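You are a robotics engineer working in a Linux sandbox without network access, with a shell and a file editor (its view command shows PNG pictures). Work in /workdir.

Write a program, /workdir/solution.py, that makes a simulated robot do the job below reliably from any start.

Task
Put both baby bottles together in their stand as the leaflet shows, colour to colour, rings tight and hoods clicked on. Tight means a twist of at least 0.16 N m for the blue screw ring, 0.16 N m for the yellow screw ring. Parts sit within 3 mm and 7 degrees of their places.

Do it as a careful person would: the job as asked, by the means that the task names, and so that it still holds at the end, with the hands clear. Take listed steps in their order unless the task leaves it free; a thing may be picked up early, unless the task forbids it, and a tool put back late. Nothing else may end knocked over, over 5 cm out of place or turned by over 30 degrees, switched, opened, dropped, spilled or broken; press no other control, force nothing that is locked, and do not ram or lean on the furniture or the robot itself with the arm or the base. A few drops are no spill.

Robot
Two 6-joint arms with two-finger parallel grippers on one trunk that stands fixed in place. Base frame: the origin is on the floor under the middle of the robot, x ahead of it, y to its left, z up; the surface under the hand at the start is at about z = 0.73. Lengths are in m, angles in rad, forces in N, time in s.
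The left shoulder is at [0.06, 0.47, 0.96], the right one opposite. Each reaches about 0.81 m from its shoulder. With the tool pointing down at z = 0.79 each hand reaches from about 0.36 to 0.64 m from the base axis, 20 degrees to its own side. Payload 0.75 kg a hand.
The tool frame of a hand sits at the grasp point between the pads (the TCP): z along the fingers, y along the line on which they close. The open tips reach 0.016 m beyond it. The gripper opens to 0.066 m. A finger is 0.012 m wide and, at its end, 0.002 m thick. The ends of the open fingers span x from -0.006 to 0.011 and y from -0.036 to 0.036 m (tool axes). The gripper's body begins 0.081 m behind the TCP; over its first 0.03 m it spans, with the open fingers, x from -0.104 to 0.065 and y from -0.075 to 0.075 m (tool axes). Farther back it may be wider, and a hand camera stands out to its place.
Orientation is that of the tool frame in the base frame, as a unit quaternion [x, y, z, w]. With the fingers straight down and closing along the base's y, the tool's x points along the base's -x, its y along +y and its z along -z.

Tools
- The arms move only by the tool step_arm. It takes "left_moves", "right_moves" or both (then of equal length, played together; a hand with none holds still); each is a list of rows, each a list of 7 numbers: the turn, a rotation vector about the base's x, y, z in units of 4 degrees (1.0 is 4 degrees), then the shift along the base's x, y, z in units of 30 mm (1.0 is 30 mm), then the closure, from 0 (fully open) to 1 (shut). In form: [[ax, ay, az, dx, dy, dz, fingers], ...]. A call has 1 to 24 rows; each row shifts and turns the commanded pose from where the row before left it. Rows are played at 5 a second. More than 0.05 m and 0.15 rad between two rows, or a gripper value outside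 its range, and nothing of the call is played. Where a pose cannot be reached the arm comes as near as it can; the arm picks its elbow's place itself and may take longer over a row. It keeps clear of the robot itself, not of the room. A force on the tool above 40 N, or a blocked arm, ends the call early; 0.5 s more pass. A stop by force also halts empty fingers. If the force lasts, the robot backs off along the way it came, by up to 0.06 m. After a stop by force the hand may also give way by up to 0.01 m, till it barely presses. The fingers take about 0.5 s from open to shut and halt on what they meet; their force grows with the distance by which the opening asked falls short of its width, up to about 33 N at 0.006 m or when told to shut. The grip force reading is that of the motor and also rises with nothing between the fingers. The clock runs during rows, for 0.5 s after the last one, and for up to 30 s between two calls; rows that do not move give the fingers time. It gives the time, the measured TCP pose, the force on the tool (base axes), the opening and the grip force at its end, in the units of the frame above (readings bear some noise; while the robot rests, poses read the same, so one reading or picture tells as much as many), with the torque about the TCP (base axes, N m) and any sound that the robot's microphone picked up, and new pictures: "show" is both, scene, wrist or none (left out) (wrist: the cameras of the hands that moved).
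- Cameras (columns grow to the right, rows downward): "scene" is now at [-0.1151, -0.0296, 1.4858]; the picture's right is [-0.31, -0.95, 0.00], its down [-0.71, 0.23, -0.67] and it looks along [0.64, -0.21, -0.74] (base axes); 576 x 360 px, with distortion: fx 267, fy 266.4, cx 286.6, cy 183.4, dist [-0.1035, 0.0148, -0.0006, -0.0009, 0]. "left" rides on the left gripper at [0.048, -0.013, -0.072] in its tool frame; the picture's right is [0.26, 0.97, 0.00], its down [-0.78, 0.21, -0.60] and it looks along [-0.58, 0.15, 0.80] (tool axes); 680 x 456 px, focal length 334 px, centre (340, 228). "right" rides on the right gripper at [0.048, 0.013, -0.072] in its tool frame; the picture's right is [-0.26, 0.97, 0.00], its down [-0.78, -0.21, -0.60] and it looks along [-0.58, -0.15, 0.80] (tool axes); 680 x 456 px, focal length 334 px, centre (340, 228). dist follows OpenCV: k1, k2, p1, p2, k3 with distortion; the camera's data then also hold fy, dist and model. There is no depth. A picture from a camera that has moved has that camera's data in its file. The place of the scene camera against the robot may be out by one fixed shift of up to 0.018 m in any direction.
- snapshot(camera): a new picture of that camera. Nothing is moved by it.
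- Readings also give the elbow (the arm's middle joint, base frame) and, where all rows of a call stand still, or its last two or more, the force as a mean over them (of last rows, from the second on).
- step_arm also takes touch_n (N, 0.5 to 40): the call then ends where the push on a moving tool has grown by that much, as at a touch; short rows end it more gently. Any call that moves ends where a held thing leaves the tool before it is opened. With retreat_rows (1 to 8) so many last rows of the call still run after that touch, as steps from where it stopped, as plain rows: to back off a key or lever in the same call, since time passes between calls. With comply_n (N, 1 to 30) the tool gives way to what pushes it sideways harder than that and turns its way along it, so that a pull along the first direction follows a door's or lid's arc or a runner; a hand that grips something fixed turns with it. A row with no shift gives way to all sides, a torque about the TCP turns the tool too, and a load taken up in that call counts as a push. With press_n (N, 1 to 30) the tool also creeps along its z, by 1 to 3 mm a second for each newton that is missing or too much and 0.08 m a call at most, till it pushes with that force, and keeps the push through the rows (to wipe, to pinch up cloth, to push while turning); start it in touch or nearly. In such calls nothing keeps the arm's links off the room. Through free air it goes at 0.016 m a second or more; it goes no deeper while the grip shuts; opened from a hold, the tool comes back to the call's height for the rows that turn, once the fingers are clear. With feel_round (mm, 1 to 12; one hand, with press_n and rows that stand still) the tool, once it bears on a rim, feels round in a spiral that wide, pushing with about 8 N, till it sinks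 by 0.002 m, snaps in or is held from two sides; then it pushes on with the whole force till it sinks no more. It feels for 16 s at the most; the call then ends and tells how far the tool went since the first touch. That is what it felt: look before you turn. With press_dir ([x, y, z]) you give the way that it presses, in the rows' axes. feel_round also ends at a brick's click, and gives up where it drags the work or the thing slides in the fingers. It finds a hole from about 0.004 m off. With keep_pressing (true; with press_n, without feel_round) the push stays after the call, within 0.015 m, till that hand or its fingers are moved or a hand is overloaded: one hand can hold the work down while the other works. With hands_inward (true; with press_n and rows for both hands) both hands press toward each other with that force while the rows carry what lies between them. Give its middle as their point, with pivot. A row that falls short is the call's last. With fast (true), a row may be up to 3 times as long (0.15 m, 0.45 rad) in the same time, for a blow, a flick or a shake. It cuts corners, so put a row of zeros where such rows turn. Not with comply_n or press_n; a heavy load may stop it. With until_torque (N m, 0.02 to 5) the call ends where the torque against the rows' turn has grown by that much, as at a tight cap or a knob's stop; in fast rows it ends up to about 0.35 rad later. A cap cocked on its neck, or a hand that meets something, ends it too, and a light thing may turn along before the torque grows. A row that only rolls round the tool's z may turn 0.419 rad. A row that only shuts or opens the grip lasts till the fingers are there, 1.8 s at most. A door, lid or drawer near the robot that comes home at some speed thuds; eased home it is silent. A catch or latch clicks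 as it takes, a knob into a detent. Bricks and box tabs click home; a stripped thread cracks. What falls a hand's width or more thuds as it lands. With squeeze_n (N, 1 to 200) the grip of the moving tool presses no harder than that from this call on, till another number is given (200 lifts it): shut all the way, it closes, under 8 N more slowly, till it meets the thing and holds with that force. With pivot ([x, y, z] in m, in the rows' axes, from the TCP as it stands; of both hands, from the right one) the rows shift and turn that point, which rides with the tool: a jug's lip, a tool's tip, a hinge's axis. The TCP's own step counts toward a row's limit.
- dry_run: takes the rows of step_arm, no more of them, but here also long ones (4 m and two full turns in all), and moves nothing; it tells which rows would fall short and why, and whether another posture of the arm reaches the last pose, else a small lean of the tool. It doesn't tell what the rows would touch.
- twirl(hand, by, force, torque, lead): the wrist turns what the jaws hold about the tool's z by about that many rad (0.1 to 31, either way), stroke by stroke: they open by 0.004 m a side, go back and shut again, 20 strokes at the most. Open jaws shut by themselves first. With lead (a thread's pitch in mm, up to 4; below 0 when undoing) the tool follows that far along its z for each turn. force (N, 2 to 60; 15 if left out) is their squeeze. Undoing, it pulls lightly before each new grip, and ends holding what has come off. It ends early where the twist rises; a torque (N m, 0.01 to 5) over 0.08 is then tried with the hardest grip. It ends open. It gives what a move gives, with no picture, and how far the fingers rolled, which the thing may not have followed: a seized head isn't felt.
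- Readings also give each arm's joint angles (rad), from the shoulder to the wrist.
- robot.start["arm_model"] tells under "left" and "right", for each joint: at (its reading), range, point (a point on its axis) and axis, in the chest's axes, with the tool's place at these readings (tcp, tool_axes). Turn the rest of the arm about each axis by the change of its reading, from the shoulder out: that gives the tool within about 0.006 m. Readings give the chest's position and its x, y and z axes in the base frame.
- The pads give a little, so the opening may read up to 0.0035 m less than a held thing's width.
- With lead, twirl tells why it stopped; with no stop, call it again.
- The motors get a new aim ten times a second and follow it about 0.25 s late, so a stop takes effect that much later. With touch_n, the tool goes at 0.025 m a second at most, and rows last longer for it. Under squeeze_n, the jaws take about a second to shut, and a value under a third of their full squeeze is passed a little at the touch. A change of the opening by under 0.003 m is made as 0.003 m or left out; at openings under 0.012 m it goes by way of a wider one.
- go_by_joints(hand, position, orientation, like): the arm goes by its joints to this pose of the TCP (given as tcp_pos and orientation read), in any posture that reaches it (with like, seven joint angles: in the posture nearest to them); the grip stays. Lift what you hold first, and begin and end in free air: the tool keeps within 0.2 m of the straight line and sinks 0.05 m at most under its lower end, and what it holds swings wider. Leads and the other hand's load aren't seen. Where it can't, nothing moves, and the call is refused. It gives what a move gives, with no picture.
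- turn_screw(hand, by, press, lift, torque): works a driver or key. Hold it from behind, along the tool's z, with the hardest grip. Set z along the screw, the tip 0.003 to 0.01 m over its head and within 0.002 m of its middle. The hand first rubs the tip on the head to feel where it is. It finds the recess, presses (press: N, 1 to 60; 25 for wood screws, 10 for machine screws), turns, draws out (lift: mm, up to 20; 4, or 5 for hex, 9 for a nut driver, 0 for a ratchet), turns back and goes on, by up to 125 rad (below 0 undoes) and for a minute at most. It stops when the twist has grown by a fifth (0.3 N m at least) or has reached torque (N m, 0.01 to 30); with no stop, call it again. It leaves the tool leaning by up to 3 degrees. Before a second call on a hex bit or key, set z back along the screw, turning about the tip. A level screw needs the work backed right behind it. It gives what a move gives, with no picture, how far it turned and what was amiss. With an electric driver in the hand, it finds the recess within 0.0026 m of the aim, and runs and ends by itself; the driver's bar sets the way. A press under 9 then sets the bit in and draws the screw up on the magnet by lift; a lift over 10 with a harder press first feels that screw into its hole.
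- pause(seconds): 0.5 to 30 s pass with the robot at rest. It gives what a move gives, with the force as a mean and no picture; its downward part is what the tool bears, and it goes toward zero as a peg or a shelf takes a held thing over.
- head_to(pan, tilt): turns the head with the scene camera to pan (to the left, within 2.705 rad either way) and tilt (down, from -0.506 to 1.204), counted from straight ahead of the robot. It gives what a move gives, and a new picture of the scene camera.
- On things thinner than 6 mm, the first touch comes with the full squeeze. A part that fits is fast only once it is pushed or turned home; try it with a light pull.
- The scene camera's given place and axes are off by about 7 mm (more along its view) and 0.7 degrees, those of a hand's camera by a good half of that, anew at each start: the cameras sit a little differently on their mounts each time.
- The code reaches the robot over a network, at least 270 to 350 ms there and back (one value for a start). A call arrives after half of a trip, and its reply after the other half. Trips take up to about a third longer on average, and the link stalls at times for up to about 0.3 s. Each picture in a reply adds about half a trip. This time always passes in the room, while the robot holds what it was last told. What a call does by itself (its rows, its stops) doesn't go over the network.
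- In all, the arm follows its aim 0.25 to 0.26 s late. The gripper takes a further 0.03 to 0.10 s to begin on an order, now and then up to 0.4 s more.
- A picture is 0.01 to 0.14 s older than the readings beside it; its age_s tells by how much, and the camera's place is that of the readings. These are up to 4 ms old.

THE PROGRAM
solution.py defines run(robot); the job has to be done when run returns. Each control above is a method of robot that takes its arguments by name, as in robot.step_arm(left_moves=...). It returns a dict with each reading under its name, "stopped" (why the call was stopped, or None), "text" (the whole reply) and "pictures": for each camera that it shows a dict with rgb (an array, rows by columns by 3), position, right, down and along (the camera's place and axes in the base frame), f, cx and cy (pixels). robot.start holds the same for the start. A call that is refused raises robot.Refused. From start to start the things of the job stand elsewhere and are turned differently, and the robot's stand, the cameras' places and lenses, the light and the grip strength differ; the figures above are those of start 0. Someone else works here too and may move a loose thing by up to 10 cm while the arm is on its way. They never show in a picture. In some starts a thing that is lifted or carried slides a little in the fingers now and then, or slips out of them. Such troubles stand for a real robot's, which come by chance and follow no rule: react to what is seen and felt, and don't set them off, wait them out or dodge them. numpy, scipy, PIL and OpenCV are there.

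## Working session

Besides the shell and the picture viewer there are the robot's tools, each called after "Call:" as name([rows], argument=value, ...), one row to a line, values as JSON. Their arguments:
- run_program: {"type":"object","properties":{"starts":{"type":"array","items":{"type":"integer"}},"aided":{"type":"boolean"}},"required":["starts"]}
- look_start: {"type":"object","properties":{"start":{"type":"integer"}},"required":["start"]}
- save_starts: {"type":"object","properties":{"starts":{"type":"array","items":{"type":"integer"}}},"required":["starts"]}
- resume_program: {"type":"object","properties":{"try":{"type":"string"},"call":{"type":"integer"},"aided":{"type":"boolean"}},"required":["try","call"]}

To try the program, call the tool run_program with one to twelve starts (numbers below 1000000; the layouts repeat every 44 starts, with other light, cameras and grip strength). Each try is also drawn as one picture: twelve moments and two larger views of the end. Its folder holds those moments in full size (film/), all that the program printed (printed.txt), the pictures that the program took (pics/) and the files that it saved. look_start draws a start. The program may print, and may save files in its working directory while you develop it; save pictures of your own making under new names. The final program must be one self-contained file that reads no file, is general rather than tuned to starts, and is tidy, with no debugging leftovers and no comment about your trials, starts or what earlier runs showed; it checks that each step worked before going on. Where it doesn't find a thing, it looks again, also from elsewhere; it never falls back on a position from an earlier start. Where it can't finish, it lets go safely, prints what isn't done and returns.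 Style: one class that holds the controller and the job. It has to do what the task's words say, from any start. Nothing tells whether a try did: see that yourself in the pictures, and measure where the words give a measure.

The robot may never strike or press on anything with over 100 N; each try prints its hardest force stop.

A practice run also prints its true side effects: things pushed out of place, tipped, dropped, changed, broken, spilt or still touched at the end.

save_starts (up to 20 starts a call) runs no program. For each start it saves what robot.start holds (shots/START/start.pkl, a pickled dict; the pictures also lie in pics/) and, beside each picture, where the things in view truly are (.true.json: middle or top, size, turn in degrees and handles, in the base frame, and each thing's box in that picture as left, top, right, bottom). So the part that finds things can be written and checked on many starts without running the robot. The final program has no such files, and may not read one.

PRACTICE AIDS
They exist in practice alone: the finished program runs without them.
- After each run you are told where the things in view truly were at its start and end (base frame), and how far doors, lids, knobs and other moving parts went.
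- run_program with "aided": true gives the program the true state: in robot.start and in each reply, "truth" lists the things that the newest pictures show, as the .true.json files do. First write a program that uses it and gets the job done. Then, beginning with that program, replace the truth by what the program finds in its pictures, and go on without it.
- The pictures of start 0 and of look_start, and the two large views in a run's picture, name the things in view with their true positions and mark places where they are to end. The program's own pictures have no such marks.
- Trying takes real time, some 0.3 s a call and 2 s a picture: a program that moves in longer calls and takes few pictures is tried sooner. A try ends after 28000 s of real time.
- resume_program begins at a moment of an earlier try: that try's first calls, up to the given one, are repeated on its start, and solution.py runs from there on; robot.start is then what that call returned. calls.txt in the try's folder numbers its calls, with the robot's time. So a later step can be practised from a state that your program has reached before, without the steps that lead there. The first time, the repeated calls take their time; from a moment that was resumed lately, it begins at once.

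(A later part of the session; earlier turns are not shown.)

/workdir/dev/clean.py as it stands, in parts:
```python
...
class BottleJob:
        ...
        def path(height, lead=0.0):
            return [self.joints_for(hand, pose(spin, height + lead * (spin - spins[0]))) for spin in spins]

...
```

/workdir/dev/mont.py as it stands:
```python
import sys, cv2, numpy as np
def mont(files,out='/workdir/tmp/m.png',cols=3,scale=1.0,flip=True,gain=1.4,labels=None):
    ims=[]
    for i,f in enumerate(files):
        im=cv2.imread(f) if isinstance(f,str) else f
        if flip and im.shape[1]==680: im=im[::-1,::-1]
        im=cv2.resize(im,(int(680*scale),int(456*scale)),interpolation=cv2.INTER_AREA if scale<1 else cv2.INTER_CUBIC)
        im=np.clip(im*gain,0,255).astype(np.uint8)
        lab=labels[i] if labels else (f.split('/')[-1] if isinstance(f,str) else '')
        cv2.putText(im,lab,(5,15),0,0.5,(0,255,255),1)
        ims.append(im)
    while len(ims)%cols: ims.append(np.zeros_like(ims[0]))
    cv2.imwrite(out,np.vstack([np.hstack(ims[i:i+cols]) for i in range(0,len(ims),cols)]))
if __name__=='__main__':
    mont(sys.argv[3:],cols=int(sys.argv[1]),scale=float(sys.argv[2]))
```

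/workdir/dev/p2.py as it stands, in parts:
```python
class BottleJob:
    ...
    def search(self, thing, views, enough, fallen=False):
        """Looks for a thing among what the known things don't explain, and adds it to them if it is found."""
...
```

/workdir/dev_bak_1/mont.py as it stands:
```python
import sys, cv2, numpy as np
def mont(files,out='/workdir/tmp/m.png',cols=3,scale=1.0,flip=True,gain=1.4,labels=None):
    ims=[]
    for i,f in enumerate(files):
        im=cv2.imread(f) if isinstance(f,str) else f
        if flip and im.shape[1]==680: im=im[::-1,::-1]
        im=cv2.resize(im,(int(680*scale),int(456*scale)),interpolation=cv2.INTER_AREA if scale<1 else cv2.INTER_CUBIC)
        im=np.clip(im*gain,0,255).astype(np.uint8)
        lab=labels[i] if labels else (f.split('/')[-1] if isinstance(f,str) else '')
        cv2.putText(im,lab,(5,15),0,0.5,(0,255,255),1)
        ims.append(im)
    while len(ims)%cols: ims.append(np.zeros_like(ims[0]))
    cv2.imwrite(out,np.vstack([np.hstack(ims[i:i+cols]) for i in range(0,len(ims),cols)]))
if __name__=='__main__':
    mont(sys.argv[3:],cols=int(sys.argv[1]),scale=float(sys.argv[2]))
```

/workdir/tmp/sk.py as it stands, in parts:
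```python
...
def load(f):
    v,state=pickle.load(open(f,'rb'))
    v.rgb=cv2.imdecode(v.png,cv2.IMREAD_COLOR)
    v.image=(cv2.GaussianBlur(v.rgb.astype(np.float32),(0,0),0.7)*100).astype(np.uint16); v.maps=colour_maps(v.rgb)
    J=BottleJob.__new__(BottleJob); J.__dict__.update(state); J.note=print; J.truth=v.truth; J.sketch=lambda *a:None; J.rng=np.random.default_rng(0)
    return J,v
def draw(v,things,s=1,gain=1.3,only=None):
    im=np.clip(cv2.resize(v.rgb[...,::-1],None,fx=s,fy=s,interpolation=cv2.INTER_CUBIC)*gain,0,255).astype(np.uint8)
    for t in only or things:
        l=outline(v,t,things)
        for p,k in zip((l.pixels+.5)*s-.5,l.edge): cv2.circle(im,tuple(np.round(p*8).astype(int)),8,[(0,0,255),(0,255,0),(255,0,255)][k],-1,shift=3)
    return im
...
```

```bash
cd /workdir && grep -n -B14 -A3 "!!" runs/033_start0/notes.txt | grep -v "guess\|confirm " | cut -c1-170 | head -20; echo; grep -n -B22 -A8 "force on the tool passed" runs/033_start13/notes.txt | grep -v "guess\|confirm " | cut -c1-170 | head -36; grep -v "guess\|confirm \|lower \|settle\|turn [0-9]" runs/033_start13/notes.txt | cut -c1-160 | awk '/== put the ring for the yellow/{f=1} f' | head -30; ls runs/033_start1/dbg | tail -42 | tr '\n' ' '
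```

```text
197-      lined up 0 [0.7 0.9 3.9] tilt 0.187 TRUE d [3. 2.] z 0.851 tilt 12 mine z 0.8594
198-      settle 0 miss [ 2.4 -1.2  3.2] 0.008
199-      settle 1 miss [-0.7  2.2 -0.9] 0.008
200-      held 0.47 (6) w 0.0528 foot [ 0.7  0.6 18.7] -> [-2.3  0.4 16.3] axis [-0.193 -0.018 -0.981] -> [ 0.116 -0.018 -0.993]
201-      near blue bottle 0.69 moved [-1.8 -2.   0.2]
202-      settle 0 miss [1.3 2.  3.9] 0.014
203-      settle 1 miss [-1.1 -1.  -2.2] 0.013
204-      settle 2 miss [-0.5 -0.2 -1.3] 0.002
205-      held 0.54 (6) w 0.0528 foot [-2.3  0.4 16.3] -> [-0.5  1.   8.9] axis [ 0.116 -0.018 -0.993] -> [ 0.092 -0.019 -0.996]
206-      lined up 0.014 [-0.7 -0.   8.5] tilt 0.025 TRUE d [ 0. -1.] z 0.869 tilt 15 mine z 0.8781
207-      settle 0 miss [ 0.4 -0.2 -2.7] 0.002
208-      held 0.52 (6) w 0.0528 foot [-0.5  1.   8.9] -> [-0.4  1.7  8.5] axis [ 0.092 -0.019 -0.996] -> [ 0.416 -0.011 -0.909]
209-      lined up 0.014 [-1.   0.4  2.9] tilt 0.339 TRUE d [ 0. -1.] z 0.864 tilt 14 mine z 0.8725
210-      settle 0 miss [15.6 13.4 10. ] 0.004
211:  !! the right arm stopped short: out of reach t=550.6 calls=215
--
442-   plan blue hood->blue right lean 0.40 cost 0.28+0.16 from [0.434 0.067 0.74 ] to [ 0.42  -0.118  0.866] tilt 0.00 early False
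443-      near blue hood 1.00 moved [-1.  -1.3  0.9]
444-      settle 0 miss [2.9 0.6 2.5] 0.013
445-      settle 1 miss [-0.8  0.8  1.7] 0.013

227-      turn 20 F [-2.2, -2.3, 30.5] T [0.1, 0.01, 0.12] w 0.0468 p [393.1 -10.6 883.3]
228-      turn 24 F [-3.2, -6.4, 26.7] T [0.27, 0.04, 0.16] w 0.0468 p [392.3  -9.8 883.2]
229-      turn 28 F [5.3, 7.2, 33.5] T [0.2, 0.24, 0.14] w 0.0468 p [392.4  -9.4 883. ]
230-      turn 32 F [-5.4, -7.1, 26.9] T [0.72, -0.2, 0.14] w 0.0468 p [393.2  -8.7 882.7]
231-      turn 36 F [-5.3, -7.5, 24.7] T [0.76, -0.49, 0.12] w 0.0468 p [394.   -8.9 882.8]
232-      near blue bottle 0.67 moved [-0.2 -1.1 -0. ]
233-   ring 0.72 height 107.5 -> 106.0 TRUE z 0.853 rel 115 bottle 46.0 [0.4, -0.011, 0.804] stand yaw -90.0
234-      settle 0 miss [-0.2 -1.4 -1.4] 0.005
235-      settle 1 miss [-0.2 -0.3 -0.2] 0.005
236-      gripped 0.0461 32.5
237-      turn 4 F [6.3, 10.6, 34.7] T [0.0, 0.14, 0.12] w 0.0461 p [395.  -11.5 882.5]
238-      turn 8 F [0.4, 0.2, 28.5] T [0.21, -0.17, 0.11] w 0.0461 p [394.8 -11.9 882.4]
239-      turn 12 F [1.4, 2.1, 30.4] T [0.07, -0.09, 0.09] w 0.0461 p [394.3 -12.6 882.1]
240-      turn 16 F [-5.2, -7.6, 27.7] T [0.12, -0.13, 0.12] w 0.0461 p [393.1 -13.3 881.7]
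241-      turn 20 F [-3.7, -5.0, 28.4] T [0.05, 0.03, 0.1] w 0.0461 p [392.3 -12.2 881.4]
242-      turn 24 F [-3.1, -4.0, 28.1] T [0.23, 0.14, 0.08] w 0.0461 p [391.6 -11.2 881.2]
243-      turn 28 F [-2.1, -3.8, 27.6] T [0.47, 0.08, 0.15] w 0.0461 p [391.2 -10.3 881.2]
244-      turn 32 F [4.6, 6.7, 30.2] T [0.22, 0.17, 0.15] w 0.0461 p [391.7  -9.9 881.3]
245-      turn 36 F [-5.7, -5.0, 25.0] T [0.52, -0.24, 0.14] w 0.0461 p [392.3  -9.7 881.4]
246-      near blue bottle 0.64 moved [ 0.2 -2.2  0.5]
247-   ring 0.61 height 106.0 -> 105.1 TRUE z 0.852 rel 271 bottle 43.0 [0.399, -0.012, 0.804] stand yaw -90.0
248-      settle 0 miss [-0.4 -0.6 -2.3] 0.008
249:   ! t=693.3 call 278 stopped in row 1 (right hand): the force on the tool passed its limit at 40 N (the readings are from after the stop); the commanded pose is now 
250:  !! the right arm stopped short: stopped in row 1 (right hand): the force on the tool passed its limit at 40 N (the readings are from after the stop); the commanded 
251-   stroke right lean 0.00 spins 2.74 -0.86
252-      near blue bottle 0.79 moved [1.  2.4 0.2]
253-   ring 0.83 height 105.1 -> 104.3 TRUE z 0.852 rel 269 bottle 42.0 [0.401, -0.011, 0.804] stand yaw -90.0
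254-      settle 0 miss [ -0.2  -3.2 -16.2] 0.031
255-      settle 1 miss [ 1.3 -0.7  0.8] 0.006
256-      turn 4 F [-1.1, -1.3, 0.2] T [-0.08, 0.03, 0.09] w 0.0659 p [393.8 -10.9 902. ]
257-      turn 8 F [3.9, 4.4, 0.1] T [0.05, 0.08, 0.09] w 0.0659 p [393.6 -10.5 898.1]
258-      turn 12 F [2.0, 1.8, 0.7] T [0.05, -0.03, 0.09] w 0.0659 p [393.9 -11.2 897.3]
== put the ring for the yellow socket in place  call 352 t=863.1 cpu 32
   plan yellow ring->yellow right lean 0.00 cost 0.10+0.01 from [ 0.269 -0.167  0.74 ] to [ 0.391 -0.118  0.856] tilt 0.00 early False
      near yellow ring 0.93 moved [-0.3 -0.5  0.9]
      lowered miss [-1.1  0.2 -0.6] F [0.7, 0.8, 2.6] w 0.0659
      gripped 0.0540 18.1
   plan yellow ring->yellow right lean 0.00 cost 0.00+0.01 from [ 0.269 -0.168  0.741] to [ 0.391 -0.118  0.856] tilt 0.00 early False
      held 0.93 (1) w 0.054 foot [-0.1  0.  19.2] -> [-0.4  0.2 20. ] axis [-0.  0. -1.] -> [ 0.028  0.007 -1.   ]
      near yellow bottle 0.49 moved [ -5.  -10.9   0.1]
  !! the yellow bottle isn't where it was t=920.1 calls=368
   plan yellow ring->yellow right lean 0.03 cost 0.00+0.01 from [ 0.385 -0.12   0.93 ] to [ 0.392 -0.117  0.856] tilt 0.00 early False
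      held 0.95 (1) w 0.054 foot [-0.4  0.2 20. ] -> [-0.3  0.2 19.9] axis [ 0.028  0.007 -1.   ] -> [ 0.028  0.012 -1.   ]
      near yellow bottle 0.45 moved [ -5.3 -10.8   0. ]
  !! the yellow bottle isn't where it was t=945.4 calls=372
      lowered miss [ 0.9 -0.4  0.2] F [-2.2, -1.9, 9.2] w 0.054
   plan yellow ring->yellow right lean 0.00 cost 0.06+0.01 from [ 0.249 -0.125  0.74 ] to [ 0.392 -0.117  0.856] tilt 0.00 early False
      near yellow ring 0.94 moved [-0.2 -0.1  1. ]
      lowered miss [-0.2  0.4 -2.6] F [0.5, 0.3, 1.8] w 0.0659
      gripped 0.0540 19.6
   plan yellow ring->yellow right lean 0.00 cost 0.00+0.01 from [ 0.249 -0.125  0.741] to [ 0.392 -0.117  0.856] tilt 0.00 early False
      held 0.94 (1) w 0.0533 foot [-0.5  0.  21.3] -> [-1.5  0.3 22.7] axis [-0.  0. -1.] -> [ 0.035  0.013 -0.999]
      near yellow bottle 0.46 moved [ -5.5 -11.1   0.1]
  !! the yellow bottle isn't where it was t=1015.5 calls=395
      lowered miss [-0.7  0.6  0.4] F [-2.4, -3.1, 12.6] w 0.0533
   plan yellow ring->yellow right lean 0.00 cost 0.15+0.01 from [ 0.251 -0.126  0.74 ] to [ 0.392 -0.118  0.856] tilt 0.00 early False
      near yellow ring 0.92 moved [-0.5  0.1  1.1]
      lowered miss [-0.1 -0.1 -1.2] F [-0.2, 0.8, 1.8] w 0.0659
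      gripped 0.0533 19.1
   plan yellow ring->yellow right lean 0.00 cost 0.00+0.01 from [ 0.25  -0.126  0.741] to [ 0.392 -0.118  0.856] tilt 0.00 early False
      held 0.92 (1) w 0.0533 foot [-0.2  0.  19.8] -> [-0.7  0.3 21. ] axis [-0.  0. -1.] -> [ 0.041  0.007 -0.999]
      near yellow bottle 0.46 moved [ -5.5 -11.1   0. ]
0554_near.pkl 0559_held.pkl 0565_held.pkl 0568_held.pkl 0572_near.pkl 0572_seat.pkl 0574_near.pkl 0587_near.pkl 0597_near.pkl 0609_held.pkl 0609_near.pkl 0612_held.pkl 0612_near.pkl 0615_held.pkl 0619_held.pkl 0621_held.pkl 0624_held.pkl 0627_held.pkl 0627_near.pkl 0630_held.pkl 0635_held.pkl 0641_held.pkl 0644_held.pkl 0648_near.pkl 0648_seat.pkl 0650_seat.pkl 0654_near.pkl 0656_near.pkl 0668_near.pkl cp_0.pkl cp_108.pkl cp_139.pkl cp_166.pkl cp_194.pkl cp_252.pkl cp_372.pkl cp_407.pkl cp_47.pkl cp_516.pkl cp_572.pkl cp_587.pkl cp_654.pkl 
```

```bash
cd /workdir && sed -n 168,197p runs/033_start0/notes.txt | grep -v "guess\|confirm " | cut -c1-170; ls runs/033_start0/dbg | sed -n 35,60p | tr '\n' ' '; python3 tmp/sk.py 033_start1 "[612,615,619,621,624,635]" 3 0.75; cp tmp/m.png tmp/m1.png;  python3 tmp/sk.py 033_start13 "[368]" 2 1; cp tmp/m.png tmp/m2.png
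```

```text
      lower 25 miss [ 0.4 -0.1  0. ] F [1.6, 0.6, 2.8] w 0.0655
      lower 13 miss [ 0.2  0.9 -0.1] F [1.6, 0.9, 2.2] w 0.0655
      lower 2 miss [0.2 0.9 1.6] F [0.6, -0.6, 2.2] w 0.0655
      lowered miss [0.5 0.9 1. ] F [1.1, -1.3, 2.0] w 0.0655
      gripped 0.0533 18.6
   plan blue ring->blue right lean 0.00 cost 0.00+0.03 from [ 0.315 -0.388  0.742] to [ 0.456 -0.109  0.856] tilt 0.00 early False
      held 0.92 (1) w 0.0533 foot [-0.7  0.  17.8] -> [-1.1  0.5 18.9] axis [-0.  0. -1.] -> [ 0.023  0.007 -1.   ]
      near blue bottle 0.76 moved [ 0.5  0.7 -0.3]
      settle 0 miss [ 5.5  0.1 -1.5] 0.007
      settle 1 miss [-0.6  0.   1.1] 0.006
      held 0.91 (1) w 0.0533 foot [-1.1  0.5 18.9] -> [-1.   0.5 18.9] axis [ 0.023  0.007 -1.   ] -> [ 0.019  0.007 -1.   ]
      near blue bottle 0.80 moved [ 0.   0.2 -0.1]
      settle 0 miss [-1.2  1.5  1.5] 0.012
      settle 1 miss [ 0.2 -1.  -0.7] 0.004
      settle 2 miss [-0.3 -0.6 -1.9] 0.007
      settle 3 miss [ 0.5 -1.1 -0.6] 0.006
      settle 4 miss [ 1.1 -0.2 -0.3] 0.006
      held 0.86 (1) w 0.0533 foot [-1.   0.5 18.9] -> [-0.5  0.6 18.5] axis [ 0.019  0.007 -1.   ] -> [ 0.006  0.008 -1.   ]
      lined up 0.014 [-1.5 -0.3  0.4] tilt 0.008 TRUE d [0. 1.] z 0.868 tilt 1 mine z 0.8698
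      settle 0 miss [-0.3 -1.2 -0.2] 0.005
      settle 1 miss [-0.3  1.3 -0.7] 0.007
      settle 2 miss [-0.   0.7  1. ] 0.002
      settle 3 miss [-0.6 -0.1 -1.8] 0.005
      held 0.86 (1) w 0.0533 foot [-0.5  0.6 18.5] -> [-0.5  0.5 18.6] axis [ 0.006  0.008 -1.   ] -> [ 0.006  0.008 -1.   ]
      lined up 0.014 [ 0.5 -0.1  1. ] tilt 0.005 TRUE d [1. 0.] z 0.869 tilt 0 mine z 0.8704
      lower 8 miss [-1.2 -0.3 -1. ] F [-1.2, -1.7, 3.7] w 0.0533
      lower 2 miss [-1.1 -1.5 -4.8] F [3.3, 3.2, 11.2] w 0.0533
      lowered miss [-1.3 -1.6 -4.7] F [-3.7, -3.4, 13.3] w 0.0533
      held 0.96 (1) w 0.0533 foot [-0.5  0.5 18.6] -> [ 0.7  0.6 18.7] axis [ 0.006  0.008 -1.   ] -> [-0.193 -0.018 -0.981]
      lined up 0 [0.7 0.9 3.9] tilt 0.187 TRUE d [3. 2.] z 0.851 tilt 12 mine z 0.8594
0166_held.pkl 0170_near.pkl 0170_seat.pkl 0174_near.pkl 0185_held.pkl 0185_near.pkl 0188_held.pkl 0188_near.pkl 0194_held.pkl 0199_held.pkl 0203_held.pkl 0207_held.pkl 0207_near.pkl 0211_held.pkl 0213_held.pkl 0221_held.pkl 0221_near.pkl 0224_held.pkl 0224_near.pkl 0227_held.pkl 0231_held.pkl 0235_near.pkl 0235_seat.pkl 0237_near.pkl 0237_ring.pkl 0250_near.pkl 
```

View /workdir/tmp/m1.png

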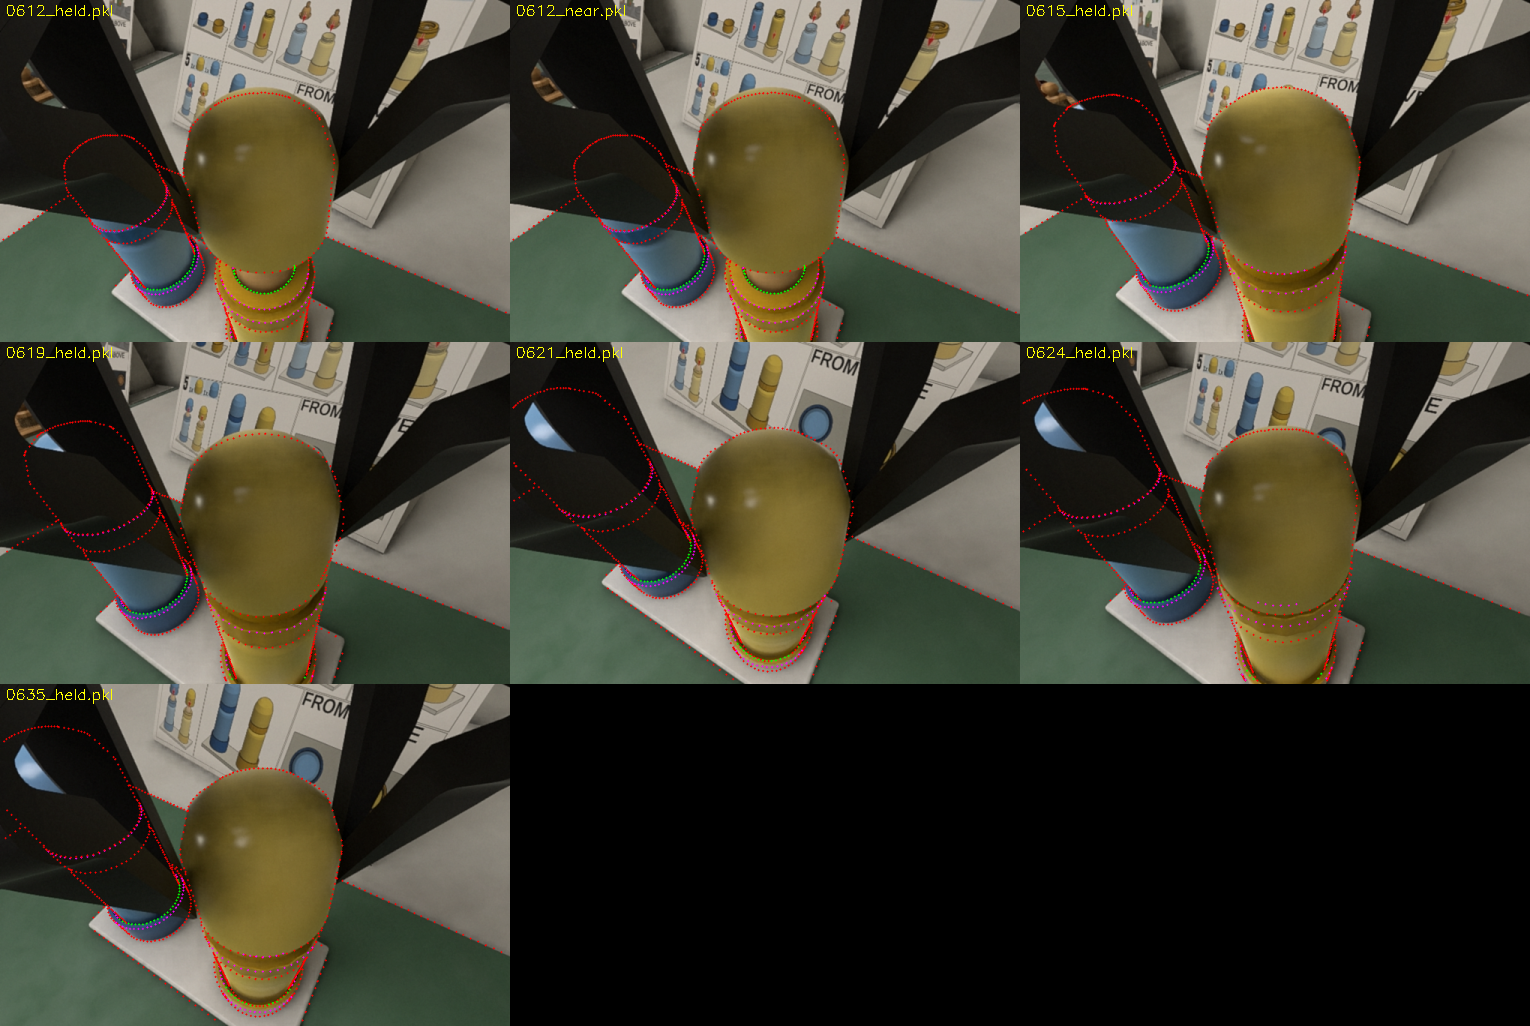

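View /workdir/tmp/m2.png

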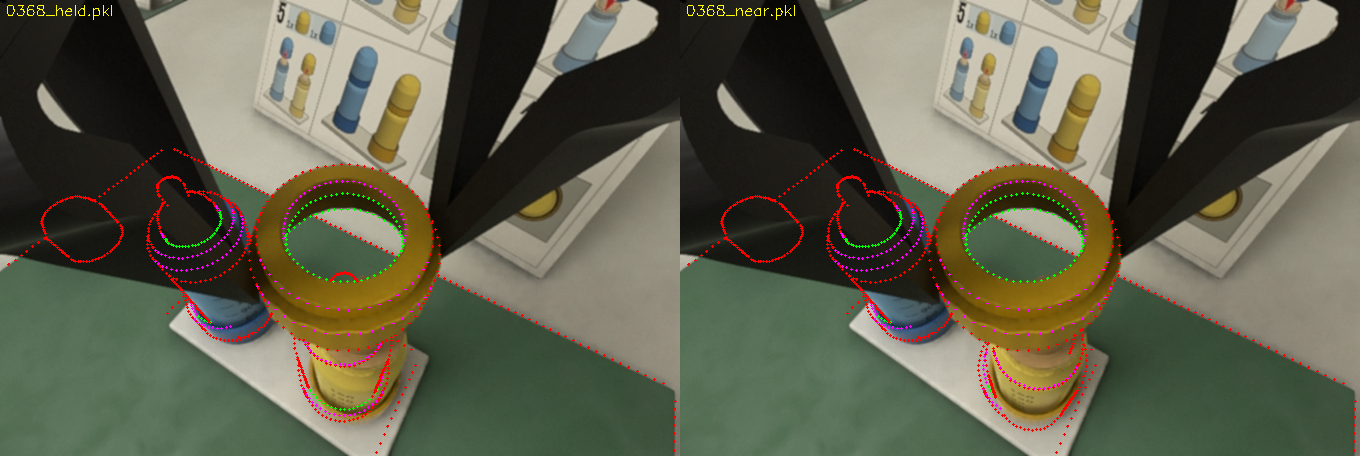

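```bash
cd /workdir && python3 tmp/sk.py 033_start0 "[199,203,211,213,221]" 3 0.75; for r in 0 1 2 13; do awk '/lined up 0.0/{l=$0; n=0} /lower [0-9]|lowered/{if(l!=""){ if(n==0) print substr(l,7,70); n++; print "      " $0}} /lined up 0 /{if(l!="")print "   => " substr($0,7,75); l=""}' runs/033_start$r/notes.txt | cut -c1-80 | sed 's/ F .*//' | awk '/^lined up/{printf "\n%s", $0; next} {gsub(/ +/," "); gsub(/miss /,""); printf " |%s", $0}' | sed 's/tilt [0-9.]* TRUE/T/g; s/z 0.[0-9]* //g; s/mine.* |lo/|lo/;s/lined up //g' | grep -v "^0.036"| cut -c1-190; done
```

```text
0.011 [-0.4 -0.5 -0.7] T d [-1.  0.] ti | lower 2 [ 0.2 0.3 -0.1] | lowered [-0.9 -0.5 0.3] | => 0 [ 0.7 0.3 -0.2] T d [1. 0.] tilt 0 mine 
0.011 [ 0.1  0.1 -0.1] T d [0. 0.] tilt | lower 2 [ 1.4 1.2 -3.2] | lowered [-0.5 0. -3.6] | => 0 [ 1.5 -0.4 -1.1] T d [1. 0.] tilt 0 mine 
0.014 [ 0.5 -0.1  1. ] T d [1. 0.] tilt | lower 8 [-1.2 -0.3 -1. ] | lower 2 [-1.1 -1.5 -4.8] | lowered [-1.3 -1.6 -4.7] | => 0 [0.7 0.9 3.9] T d [3. 2.] tilt 12 mine z 
0.014 [-0.1 -0.5 -0.9] T d [ 0. -1.] ti | lower 8 [-0.1 1.4 -0.3] | lower 2 [-0.6 1.2 -0.9] | lowered [-2.4 0.2 -1.7] | => 0 [ 2.5 -0.3 1.8] T d [1. 1.] tilt 5 mine 
0.014 [-0.1 -0.1  1.5] T d [1. 0.] tilt | lower 8 [-1. -0.1 0. ] | lower 2 [-0.3 -0.1 0.5] | lowered [-0.4 0.1 -0.6] | => 0 [ 0. -0.2 1.1] T d [1. 0.] tilt 1 mine 
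0.012 [-0.6  0.2  1.1] T d [-8. -4.] ti | lower 2 [-0.4 0.6 -1.4] | lowered [0.3 1.7 3.5] | => 0 [ 0.9 -0.8 -7.8] T d [-13. -8.] tilt 22 
0.012 [ 0.3 -1.8 -0.2] T d [-8. -6.] ti | lower 2 [ 0.4 0.7 -0.6] | lowered [-0.7 -0.4 -0. ] | => 0 [-0.5 -1.3 -2. ] T d [-8. -7.] tilt 20 mi

0.011 [-0.5  0.4 -0.5] T d [0. 0.] tilt | lower 2 [ 1.1 0. -1.9] | lowered [-0.6 1.1 -3.7] | => 0 [ 0.8 -0.8 0.5] T d [0. 0.] tilt 1 mine 
0.011 [0.1 0.3 0.2] T d [0. 0.] tilt 1  | lower 2 [-0.2 0.2 -1.3] | lowered [-0.8 -0.4 -0.5] | => 0 [0.8 0.3 0.3] T d [1. 1.] tilt 0 mine z 0
0.014 [0.  0.4 0.6] T d [1. 0.] tilt 1  | lower 8 [-0.4 0.2 -0.9] | lower 2 [-0. 0. -0.1] | lowered [-1.2 1. -0.2] | => 0 [ 1.2 -1.2 0.2] T d [ 0. -1.] tilt 1 min
0.014 [-0.3 -0.6  0.2] T d [0. 0.] tilt  | lower 8 [-0.2 0.5 -0.2] | lower 2 [-0.6 -0.1 -4.2] | lowered [-1.4 -0.6 0.4] | => 0 [ 1.6 0.9 -0.2] T d [2. 1.] tilt 2 mine 
0.012 [-0.3  0.2 -0.4] T d [0. 0.] tilt | lower 2 [-0.9 1.2 -1.7] | lowered [-1.4 1.8 0.8] | => 0 [-0.9 0.5 -0.9] T d [ 1. -1.] tilt 0 min
0.012 [ 0.6 -0.2 -0.5] T d [-1.  1.] ti | lower 2 [ 0.5 1.3 -2.6] | lowered [-0.7 2. 0.9] | => 0 [-1.4 -0.3 -1.6] T d [0. 0.] tilt 0 mine 
0.012 [ 0.4 -0.3 -1. ] T d [-5.  3.] ti | lower 2 [-0.6 2.2 -2.1] | lowered [0.2 0.8 2.5] | => 0 [ 0.6 -1.1 -2.5] T d [ 0. -2.] tilt 5 min
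0.012 [-0.9 -1.6  0.2] T d [2. 1.] tilt  | lower 2 [-1.4 -0.2 2.4] | lowered [-2.7 -1. 1.1] | => 0 [ 1. 0.2 -1.4] T d [2. 1.] tilt 1 mine 
0.012 [ 0.5  0.1 -1.1] T d [-1. -1.] ti | lower 2 [ 0.2 1.8 -2.5] | lowered [-1.5 0.1 1.5] | => 0 [ 1. -0.4 -0.8] T d [1. 0.] tilt 1 mine 

0.011 [ 0.   0.2 -0.5] T d [0. 0.] tilt | lower 2 [-0.6 0.3 -0.8] | lowered [-0.8 1.4 0.2] | => 0 [ 0.4 -1.1 -0. ] T d [ 1. -1.] tilt 1 min
0.011 [-0.4 -0.6  0.3] T d [0. 0.] tilt | lower 2 [ 0. 0.6 -0.7] | lowered [-0.9 -0.4 1.1] | => 0 [ 0.4 0.1 -0.8] T d [1. 0.] tilt 0 mine 
0.014 [-0.2 -0.6 -0.1] T d [ 0. -1.] ti | lower 8 [-0.3 0.2 -0.9] | lower 2 [-0.3 0.4 -0.6] | lowered [-0.9 -0.3 1.1] | => 0 [ 0.7 0.4 -0.9] T d [1. 0.] tilt 1 mine 
0.014 [-0.6 -0.5 -0.7] T d [-1. -1.] ti | lower 8 [ 0.2 -0.1 -1. ] | lower 2 [ 0.3 -0. -0.7] | lowered [-0.5 -0.2 0.8] | => 0 [ 0.6 0.5 -0.5] T d [0. 0.] tilt 0 mine 
0.012 [-0.5  0.1 -0.3] T d [-2.  1.] ti | lower 2 [ 0.2 0.4 -0.9] | lowered [-0.1 1.3 0.1] | => 0 [-0.3 -0.8 -0.1] T d [ 0. -2.] tilt 1 min
0.012 [ 0.3 -0.3 -0.6] T d [-8. -5.] ti | lower 2 [-0.1 0.5 -1.3] | lowered [-1.8 -0.1 -2.3] | => 0 [1.7 0.1 2.7] T d [-8. -5.] tilt 3 mine z
0.012 [0.  0.6 1.1] T d [-9. -6.] tilt  | lower 2 [-0.2 0.1 -0.6] | lowered [-2.1 -1.1 -2.6] | => 0 [2.8 1.4 2.6] T d [-8. -7.] tilt 6 mine z
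0.012 [-0.2 -0.5 -0.4] T d [-1. -1.] ti | lower 2 [ 0.2 0.2 -0. ] | lowered [-0.6 -0.4 1.3] | => 0 [-0.3 -0.5 -1.1] T d [0. 0.] tilt 1 mine 

0.011 [-0.6  0.1 -0.1] T d [0. 1.] tilt | lower 2 [ 0.3 -0.3 0.5] | lowered [-0.4 -1.3 0.5] | => 0 [ 0.4 0.9 -0.5] T d [1. 1.] tilt 0 mine 
0.011 [ 0.6 -0.4 -0.5] T d [1. 0.] tilt | lower 2 [-1. -0.2 -0.3] | lowered [-0.3 -0.2 -0.2] | => 0 [ 0.4 -0.1 -0.2] T d [1. 0.] tilt 0 mine 
0.014 [-0.2 -0.4 -0.2] T d [1. 0.] tilt | lower 8 [-0.1 0.7 1.3] | lower 2 [ 0.6 0.6 -1.4] | lowered [-0.1 0.1 0.6] | => 0 [ 0.1 0.1 -0.4] T d [1. 0.] tilt 1 mine 
```

View /workdir/tmp/m.png

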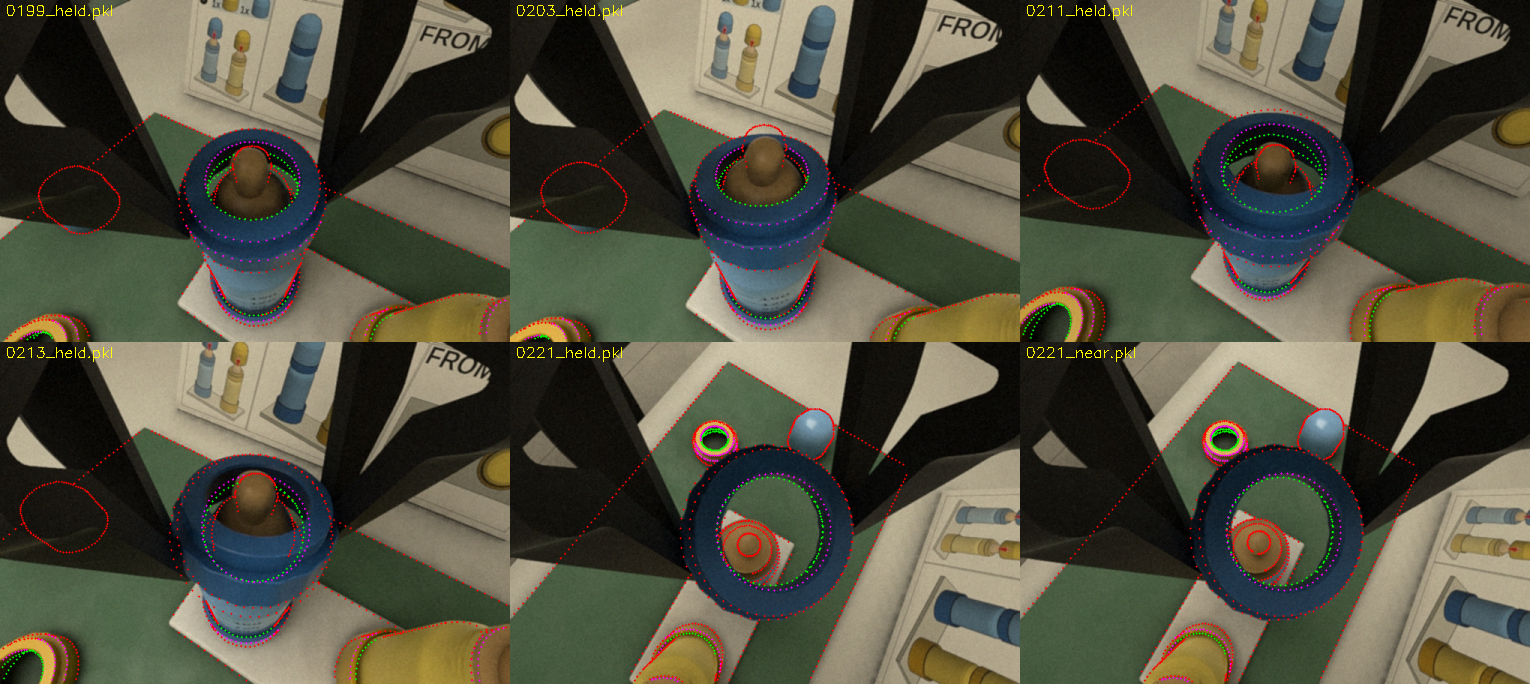

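```bash
cd /workdir && cat > tmp/crop.py <<'E'
import sys; sys.path.insert(0,'tmp')
from sk import *
ims=[]
for spec in sys.argv[1:]:
    run,call=spec.split(':')
    J,v=load(f'runs/{run}/dbg/{int(call):04d}_held.pkl')
    part=[a.load for a in J.arms.values() if a.load][0]
    im=draw(v,J.things,2,1.7,[part]); ims.append(im[200:800,420:960])
mont(ims,cols=3,scale=1.0,gain=1.0,labels=sys.argv[1:])
E
ls runs/033_start1/dbg | grep held | sed -n 32,42p | tr '\n' ' '; python3 tmp/crop.py 033_start1:609 033_start0:506 033_start0:589 033_start0:203 033_start0:207 033_start0:199; cat dev/refit.py
```

```text
0544_held.pkl 0548_held.pkl 0551_held.pkl 0554_held.pkl 0559_held.pkl 0565_held.pkl 0568_held.pkl 0609_held.pkl 0612_held.pkl 0615_held.pkl 0619_held.pkl from ba import *
from base import ik,SH,Rz
PAR['place'].update(bx=0,by=55,yx=0,yy=-55)
sh=build(PAR)
for o in C:
    v=View(o['pic']); v.R,v.t=o['R'],o['t']; W=mk(o,PAR,sh); classes(v)
    fit_camera(v,W,False); o['n'],o['r']=fit_camera(v,W,False); o['R'],o['t']=v.R,v.t
    h=o['h']; d=o['d']; p=np.array(d[h+'_tcp_pos']); R=Rot.from_quat(d[h+'_orientation']).as_matrix()
    q=ik(h,p,R); Q=Rz(q[0]); dR=v.R@v.R0.T
    ptrue=v.t+dR@(p-v.t0)
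    o['dp']=ptrue-p; o['dr']=Rot.from_matrix(dR).as_rotvec(); o['q']=q
    if o['run'] in('010_start1','010_start10'): print(o['run'][4:],h[0],d['tag'].ljust(7),np.round(q,2),'dp',np.round(Q.T@o['dp']*1000,1),'dr',np.round(np.degrees(Q.T@o['dr']),1),round(float(o['r']),2))
pickle.dump(C,open('tmp/cal.pkl','wb'))
```

View /workdir/tmp/m.png

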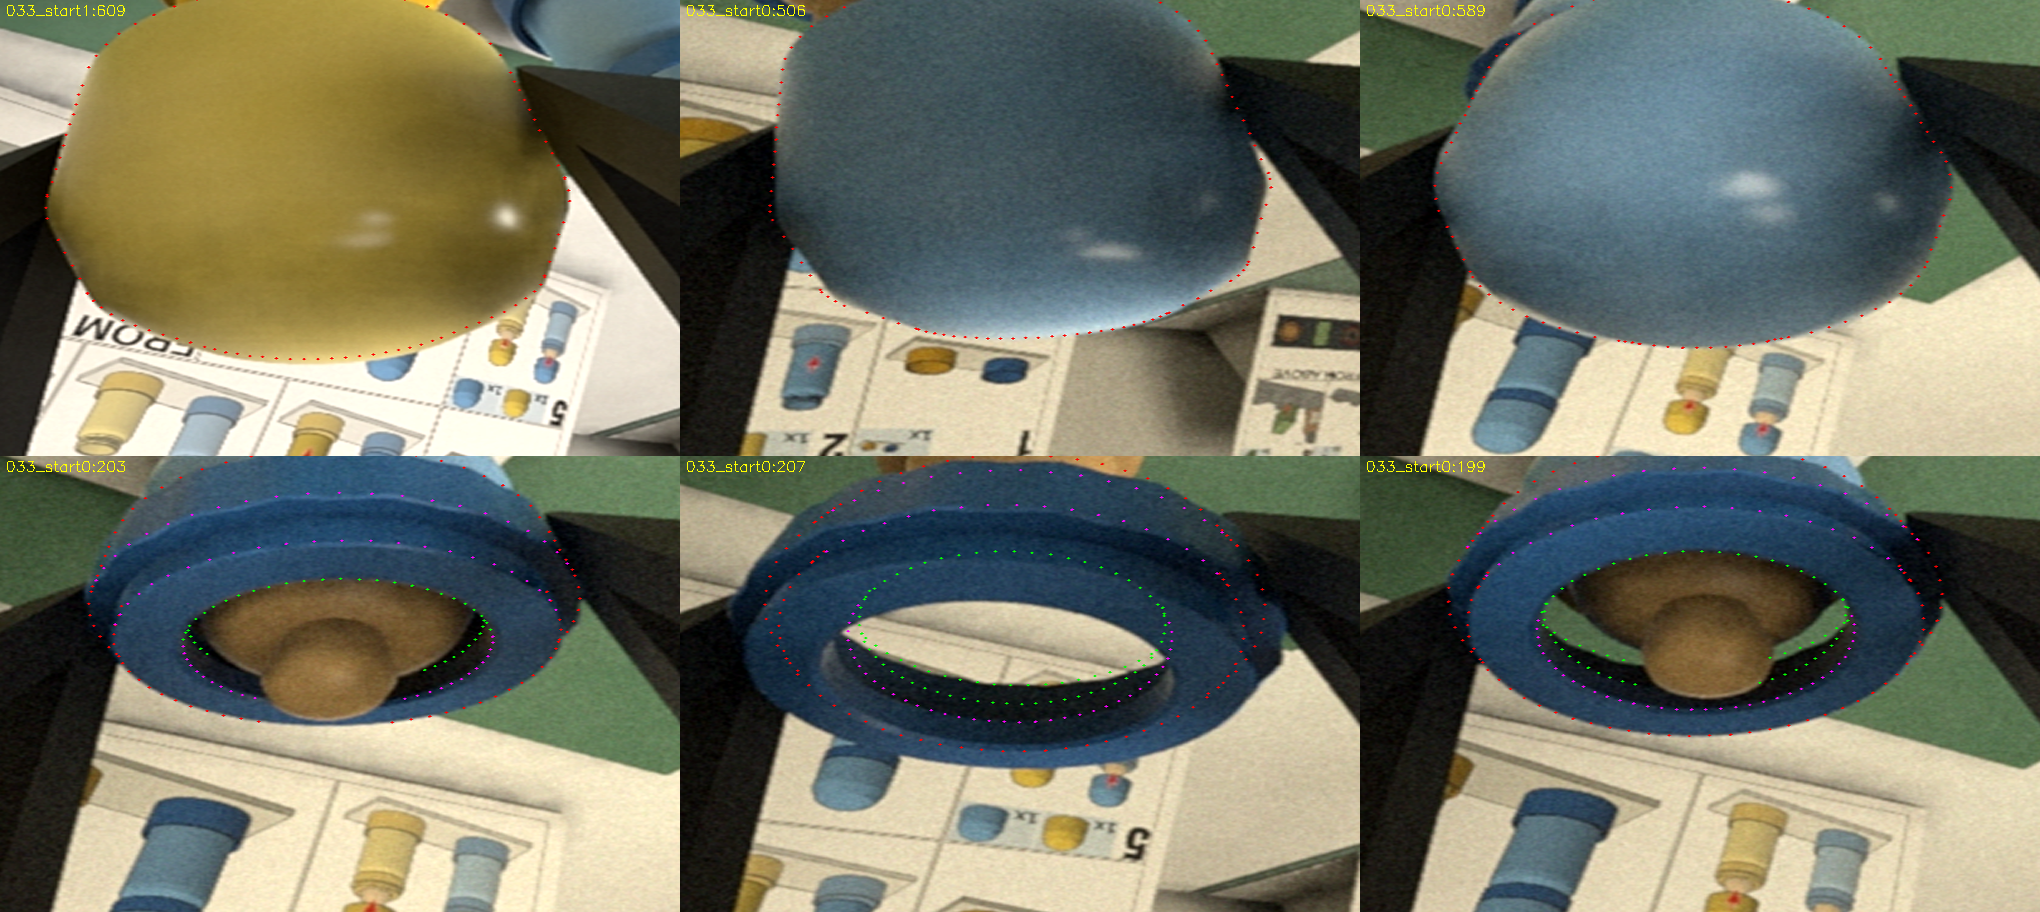

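```bash
cd /workdir && cat > tmp/tq.py <<'E'
import sys,re
for run in sys.argv[1:]:
    L=open(f'runs/{run}/notes.txt').read().splitlines(); cur=None
    for l in L:
        if l.startswith('== tighten'): print(run,l[3:30]); strokes=[]
        if 'stroke ' in l: print(l); first=True
        m=re.search(r'turn (\d+) F \[(.*?)\] T \[(.*?)\]',l)
        if m:
            cur=(cur or [])+[(eval(m[2]),eval(m[3]))]
        elif cur and 'turn' not in l:
            print('   T',' '.join(f'{t[2]*100:3.0f}' for f,t in cur).ljust(38),'Fz',' '.join(f'{f[2]:3.0f}' for f,t in cur).ljust(38),'max',round(max(sum(x*x for x in f)**.5 for f,t in cur))); cur=None
E
python3 tmp/tq.py 033_start0 033_start1 033_start2 033_start13; sed -n 277,280p runs/033_start13/calls.txt | cut -c1-400
```

```text
033_start0 tighten the blue ring  call
   stroke right lean 0.00 spins 2.55 -1.05
   T   5   8   9   5   5   5   6   5   7    Fz   0  -1  -0   0   1   0   1  -0   0    max 9
   T  12  14  15  11  10  12  13  10  11    Fz  33  34  34  37  36  35  34  35  30    max 38
   T  15  13   9  10  14  11  12  13   7    Fz  30  32  34  34  34  34  32  32  27    max 36
   T  13  10  12  12  14   9   8  10   5    Fz  29  30  29  33  34  34  33  32  30    max 35
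   T   8  13  11  14  10  11  12   4  12    Fz  30  29  34  35  33  33  33  30  30    max 35
   T  16  14  27  40                        Fz  30  30  31  33                        max 34
033_start0 tighten the yellow ring  ca
   stroke right lean 0.00 spins 2.36 -1.24
   T   0   6   4   3   5   4   3   3   8    Fz   0   1   1  -0   0   1   1   0   0    max 5
   T  11  14   8  11   9   9  13  15  13    Fz  29  28  28  28  27  27  29  28  27    max 29
   T  10  11  10  13  14  12  15  12  14    Fz  29  29  28  26  25  24  24  24  24    max 30
   T  11  12  12   9  10  14  18  11   9    Fz  28  27  27  27  27  25  24  24  24    max 28
   T  14   7  11  10  13  14  13  17  14    Fz  28  29  27  28  28  25  24  25  25    max 29
   T   9  17  20  32  38                    Fz  30  28  28  26  28                    max 30
   T  33  39                                Fz  28  27                                max 28
033_start1 tighten the blue ring  call
   stroke left lean 0.20 spins 0.37 -2.03
   T  13   6   5   3   8  10                Fz  -1  -0   1  -1  -0  -2                max 16
   T  17  12  11  10   9  16                Fz  38  38  36  28  28  29                max 39
   T  12  12  11   8  15  16                Fz  35  34  34  29  27  28                max 37
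   T  11  11  13  13  17  16                Fz  37  38  37  29  29  29                max 39
   T  13  15  13  15  13  14                Fz  36  36  36  28  29  28                max 38
   T  11  10  14  15  13  13                Fz  36  35  35  28  28  27                max 37
   T  13  13  15  15  16  17                Fz  36  37  36  30  29  30                max 38
   T  15  14  37  36                        Fz  36  34  36  27                        max 38
033_start1 tighten the yellow ring  ca
   stroke right lean 0.00 spins 2.58 -1.02
   T   8   6  10   7   7   8   6   4   3    Fz  -2  -1   0   1   0   2   0  -1  -2    max 10
   T  13  10  19  13  11  11  15  13  10    Fz  28  32  31  30  29  36  38  35  30    max 39
   T  14  14  12  14  16  15  12  13  11    Fz  31  32  34  37  37  33  36  37  34    max 39
   T  11  13  12  12  13  10  15  12  12    Fz  34  30  33  35  35  33  35  36  33    max 37
   T  11  13  14  13  13  11  17  14  10    Fz  29  31  31  34  34  36  39  37  34    max 40
   T  17  21  43  46                        Fz  32  32  33  33                        max 34
033_start2 tighten the blue ring  call
   stroke left lean 0.10 spins 0.55 -2.25
   T   9   4   7   3   6   7   5            Fz   0  -0  -0  -2  -2  -1  -2            max 15
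   T  18  10   9  14  12  12  13            Fz  34  36  35  34  28  29  27            max 38
   T  11  13  13  13   9  14   8            Fz  35  34  35  34  28  28  35            max 38
   T  16  13  13  12  10  12  16            Fz  34  36  35  35  28  28  27            max 38
   T  12  13   9  11  13  14  13            Fz  35  34  36  32  29  29  27            max 38
   T  14  14  11  12  13  12  16            Fz  36  35  35  34  29  31  28            max 38
   T  14  20  18  42  40                    Fz  34  34  34  34  29                    max 37
033_start2 tighten the yellow ring  ca
   stroke right lean 0.00 spins 2.61 -0.99
   T  10  10   8  10   9   8   8   6   7    Fz   1   1   0   1   2   1  -0  -0  -1    max 9
   T  14  13  12  17  13  12  13  14   9    Fz  29  29  31  34  32  29  32  31  33    max 35
   T  12  16  13  13  17  15  17   7  10    Fz  32  32  28  33  35  35  34  31  33    max 36
   T  12  10  11  14  15  14  15  13  14    Fz  26  32  30  28  26  31  29  26  31    max 33
   T  15   8  19  15  16  15  18  13  14    Fz  30  31  33  29  31  30  29  26  29    max 34
   T  15  19  31  42                        Fz  30  33  30  30                        max 33
033_start13 tighten the blue ring  call
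   stroke right lean 0.00 spins 2.74 -0.86
   T  10   8   7   8   8  14  10  10  11    Fz  -2  -1  -1  -2  -2  -0  -0   1  -1    max 13
   T  13  10  11  16  12  16  14  14  12    Fz  26  33  29  29  30  27  34  27  25    max 35
   T  12  11   9  12  10   8  15  15  14    Fz  35  28  30  28  28  28  28  30  25    max 37
   stroke right lean 0.00 spins 2.74 -0.86
   T   9   9   9   6   6   7  10  11   5    Fz   0   0   1  -0  -0  -1  -2  -2  -2    max 9
   T  11  11  11  12   9  11  14  14  15    Fz  28  33  33  34  29  30  28  28  26    max 35
   T  13   6  13   7  13   8  10  15  12    Fz  29  30  27  33  34  28  28  28  28    max 36
   T  18  22  19  31  36                    Fz  30  30  28  26  33                    max 35
277 692.1 s step_arm
278 693.3 s step_arm
279 694.9 s step_arm
280 696.1 s step_arm
```

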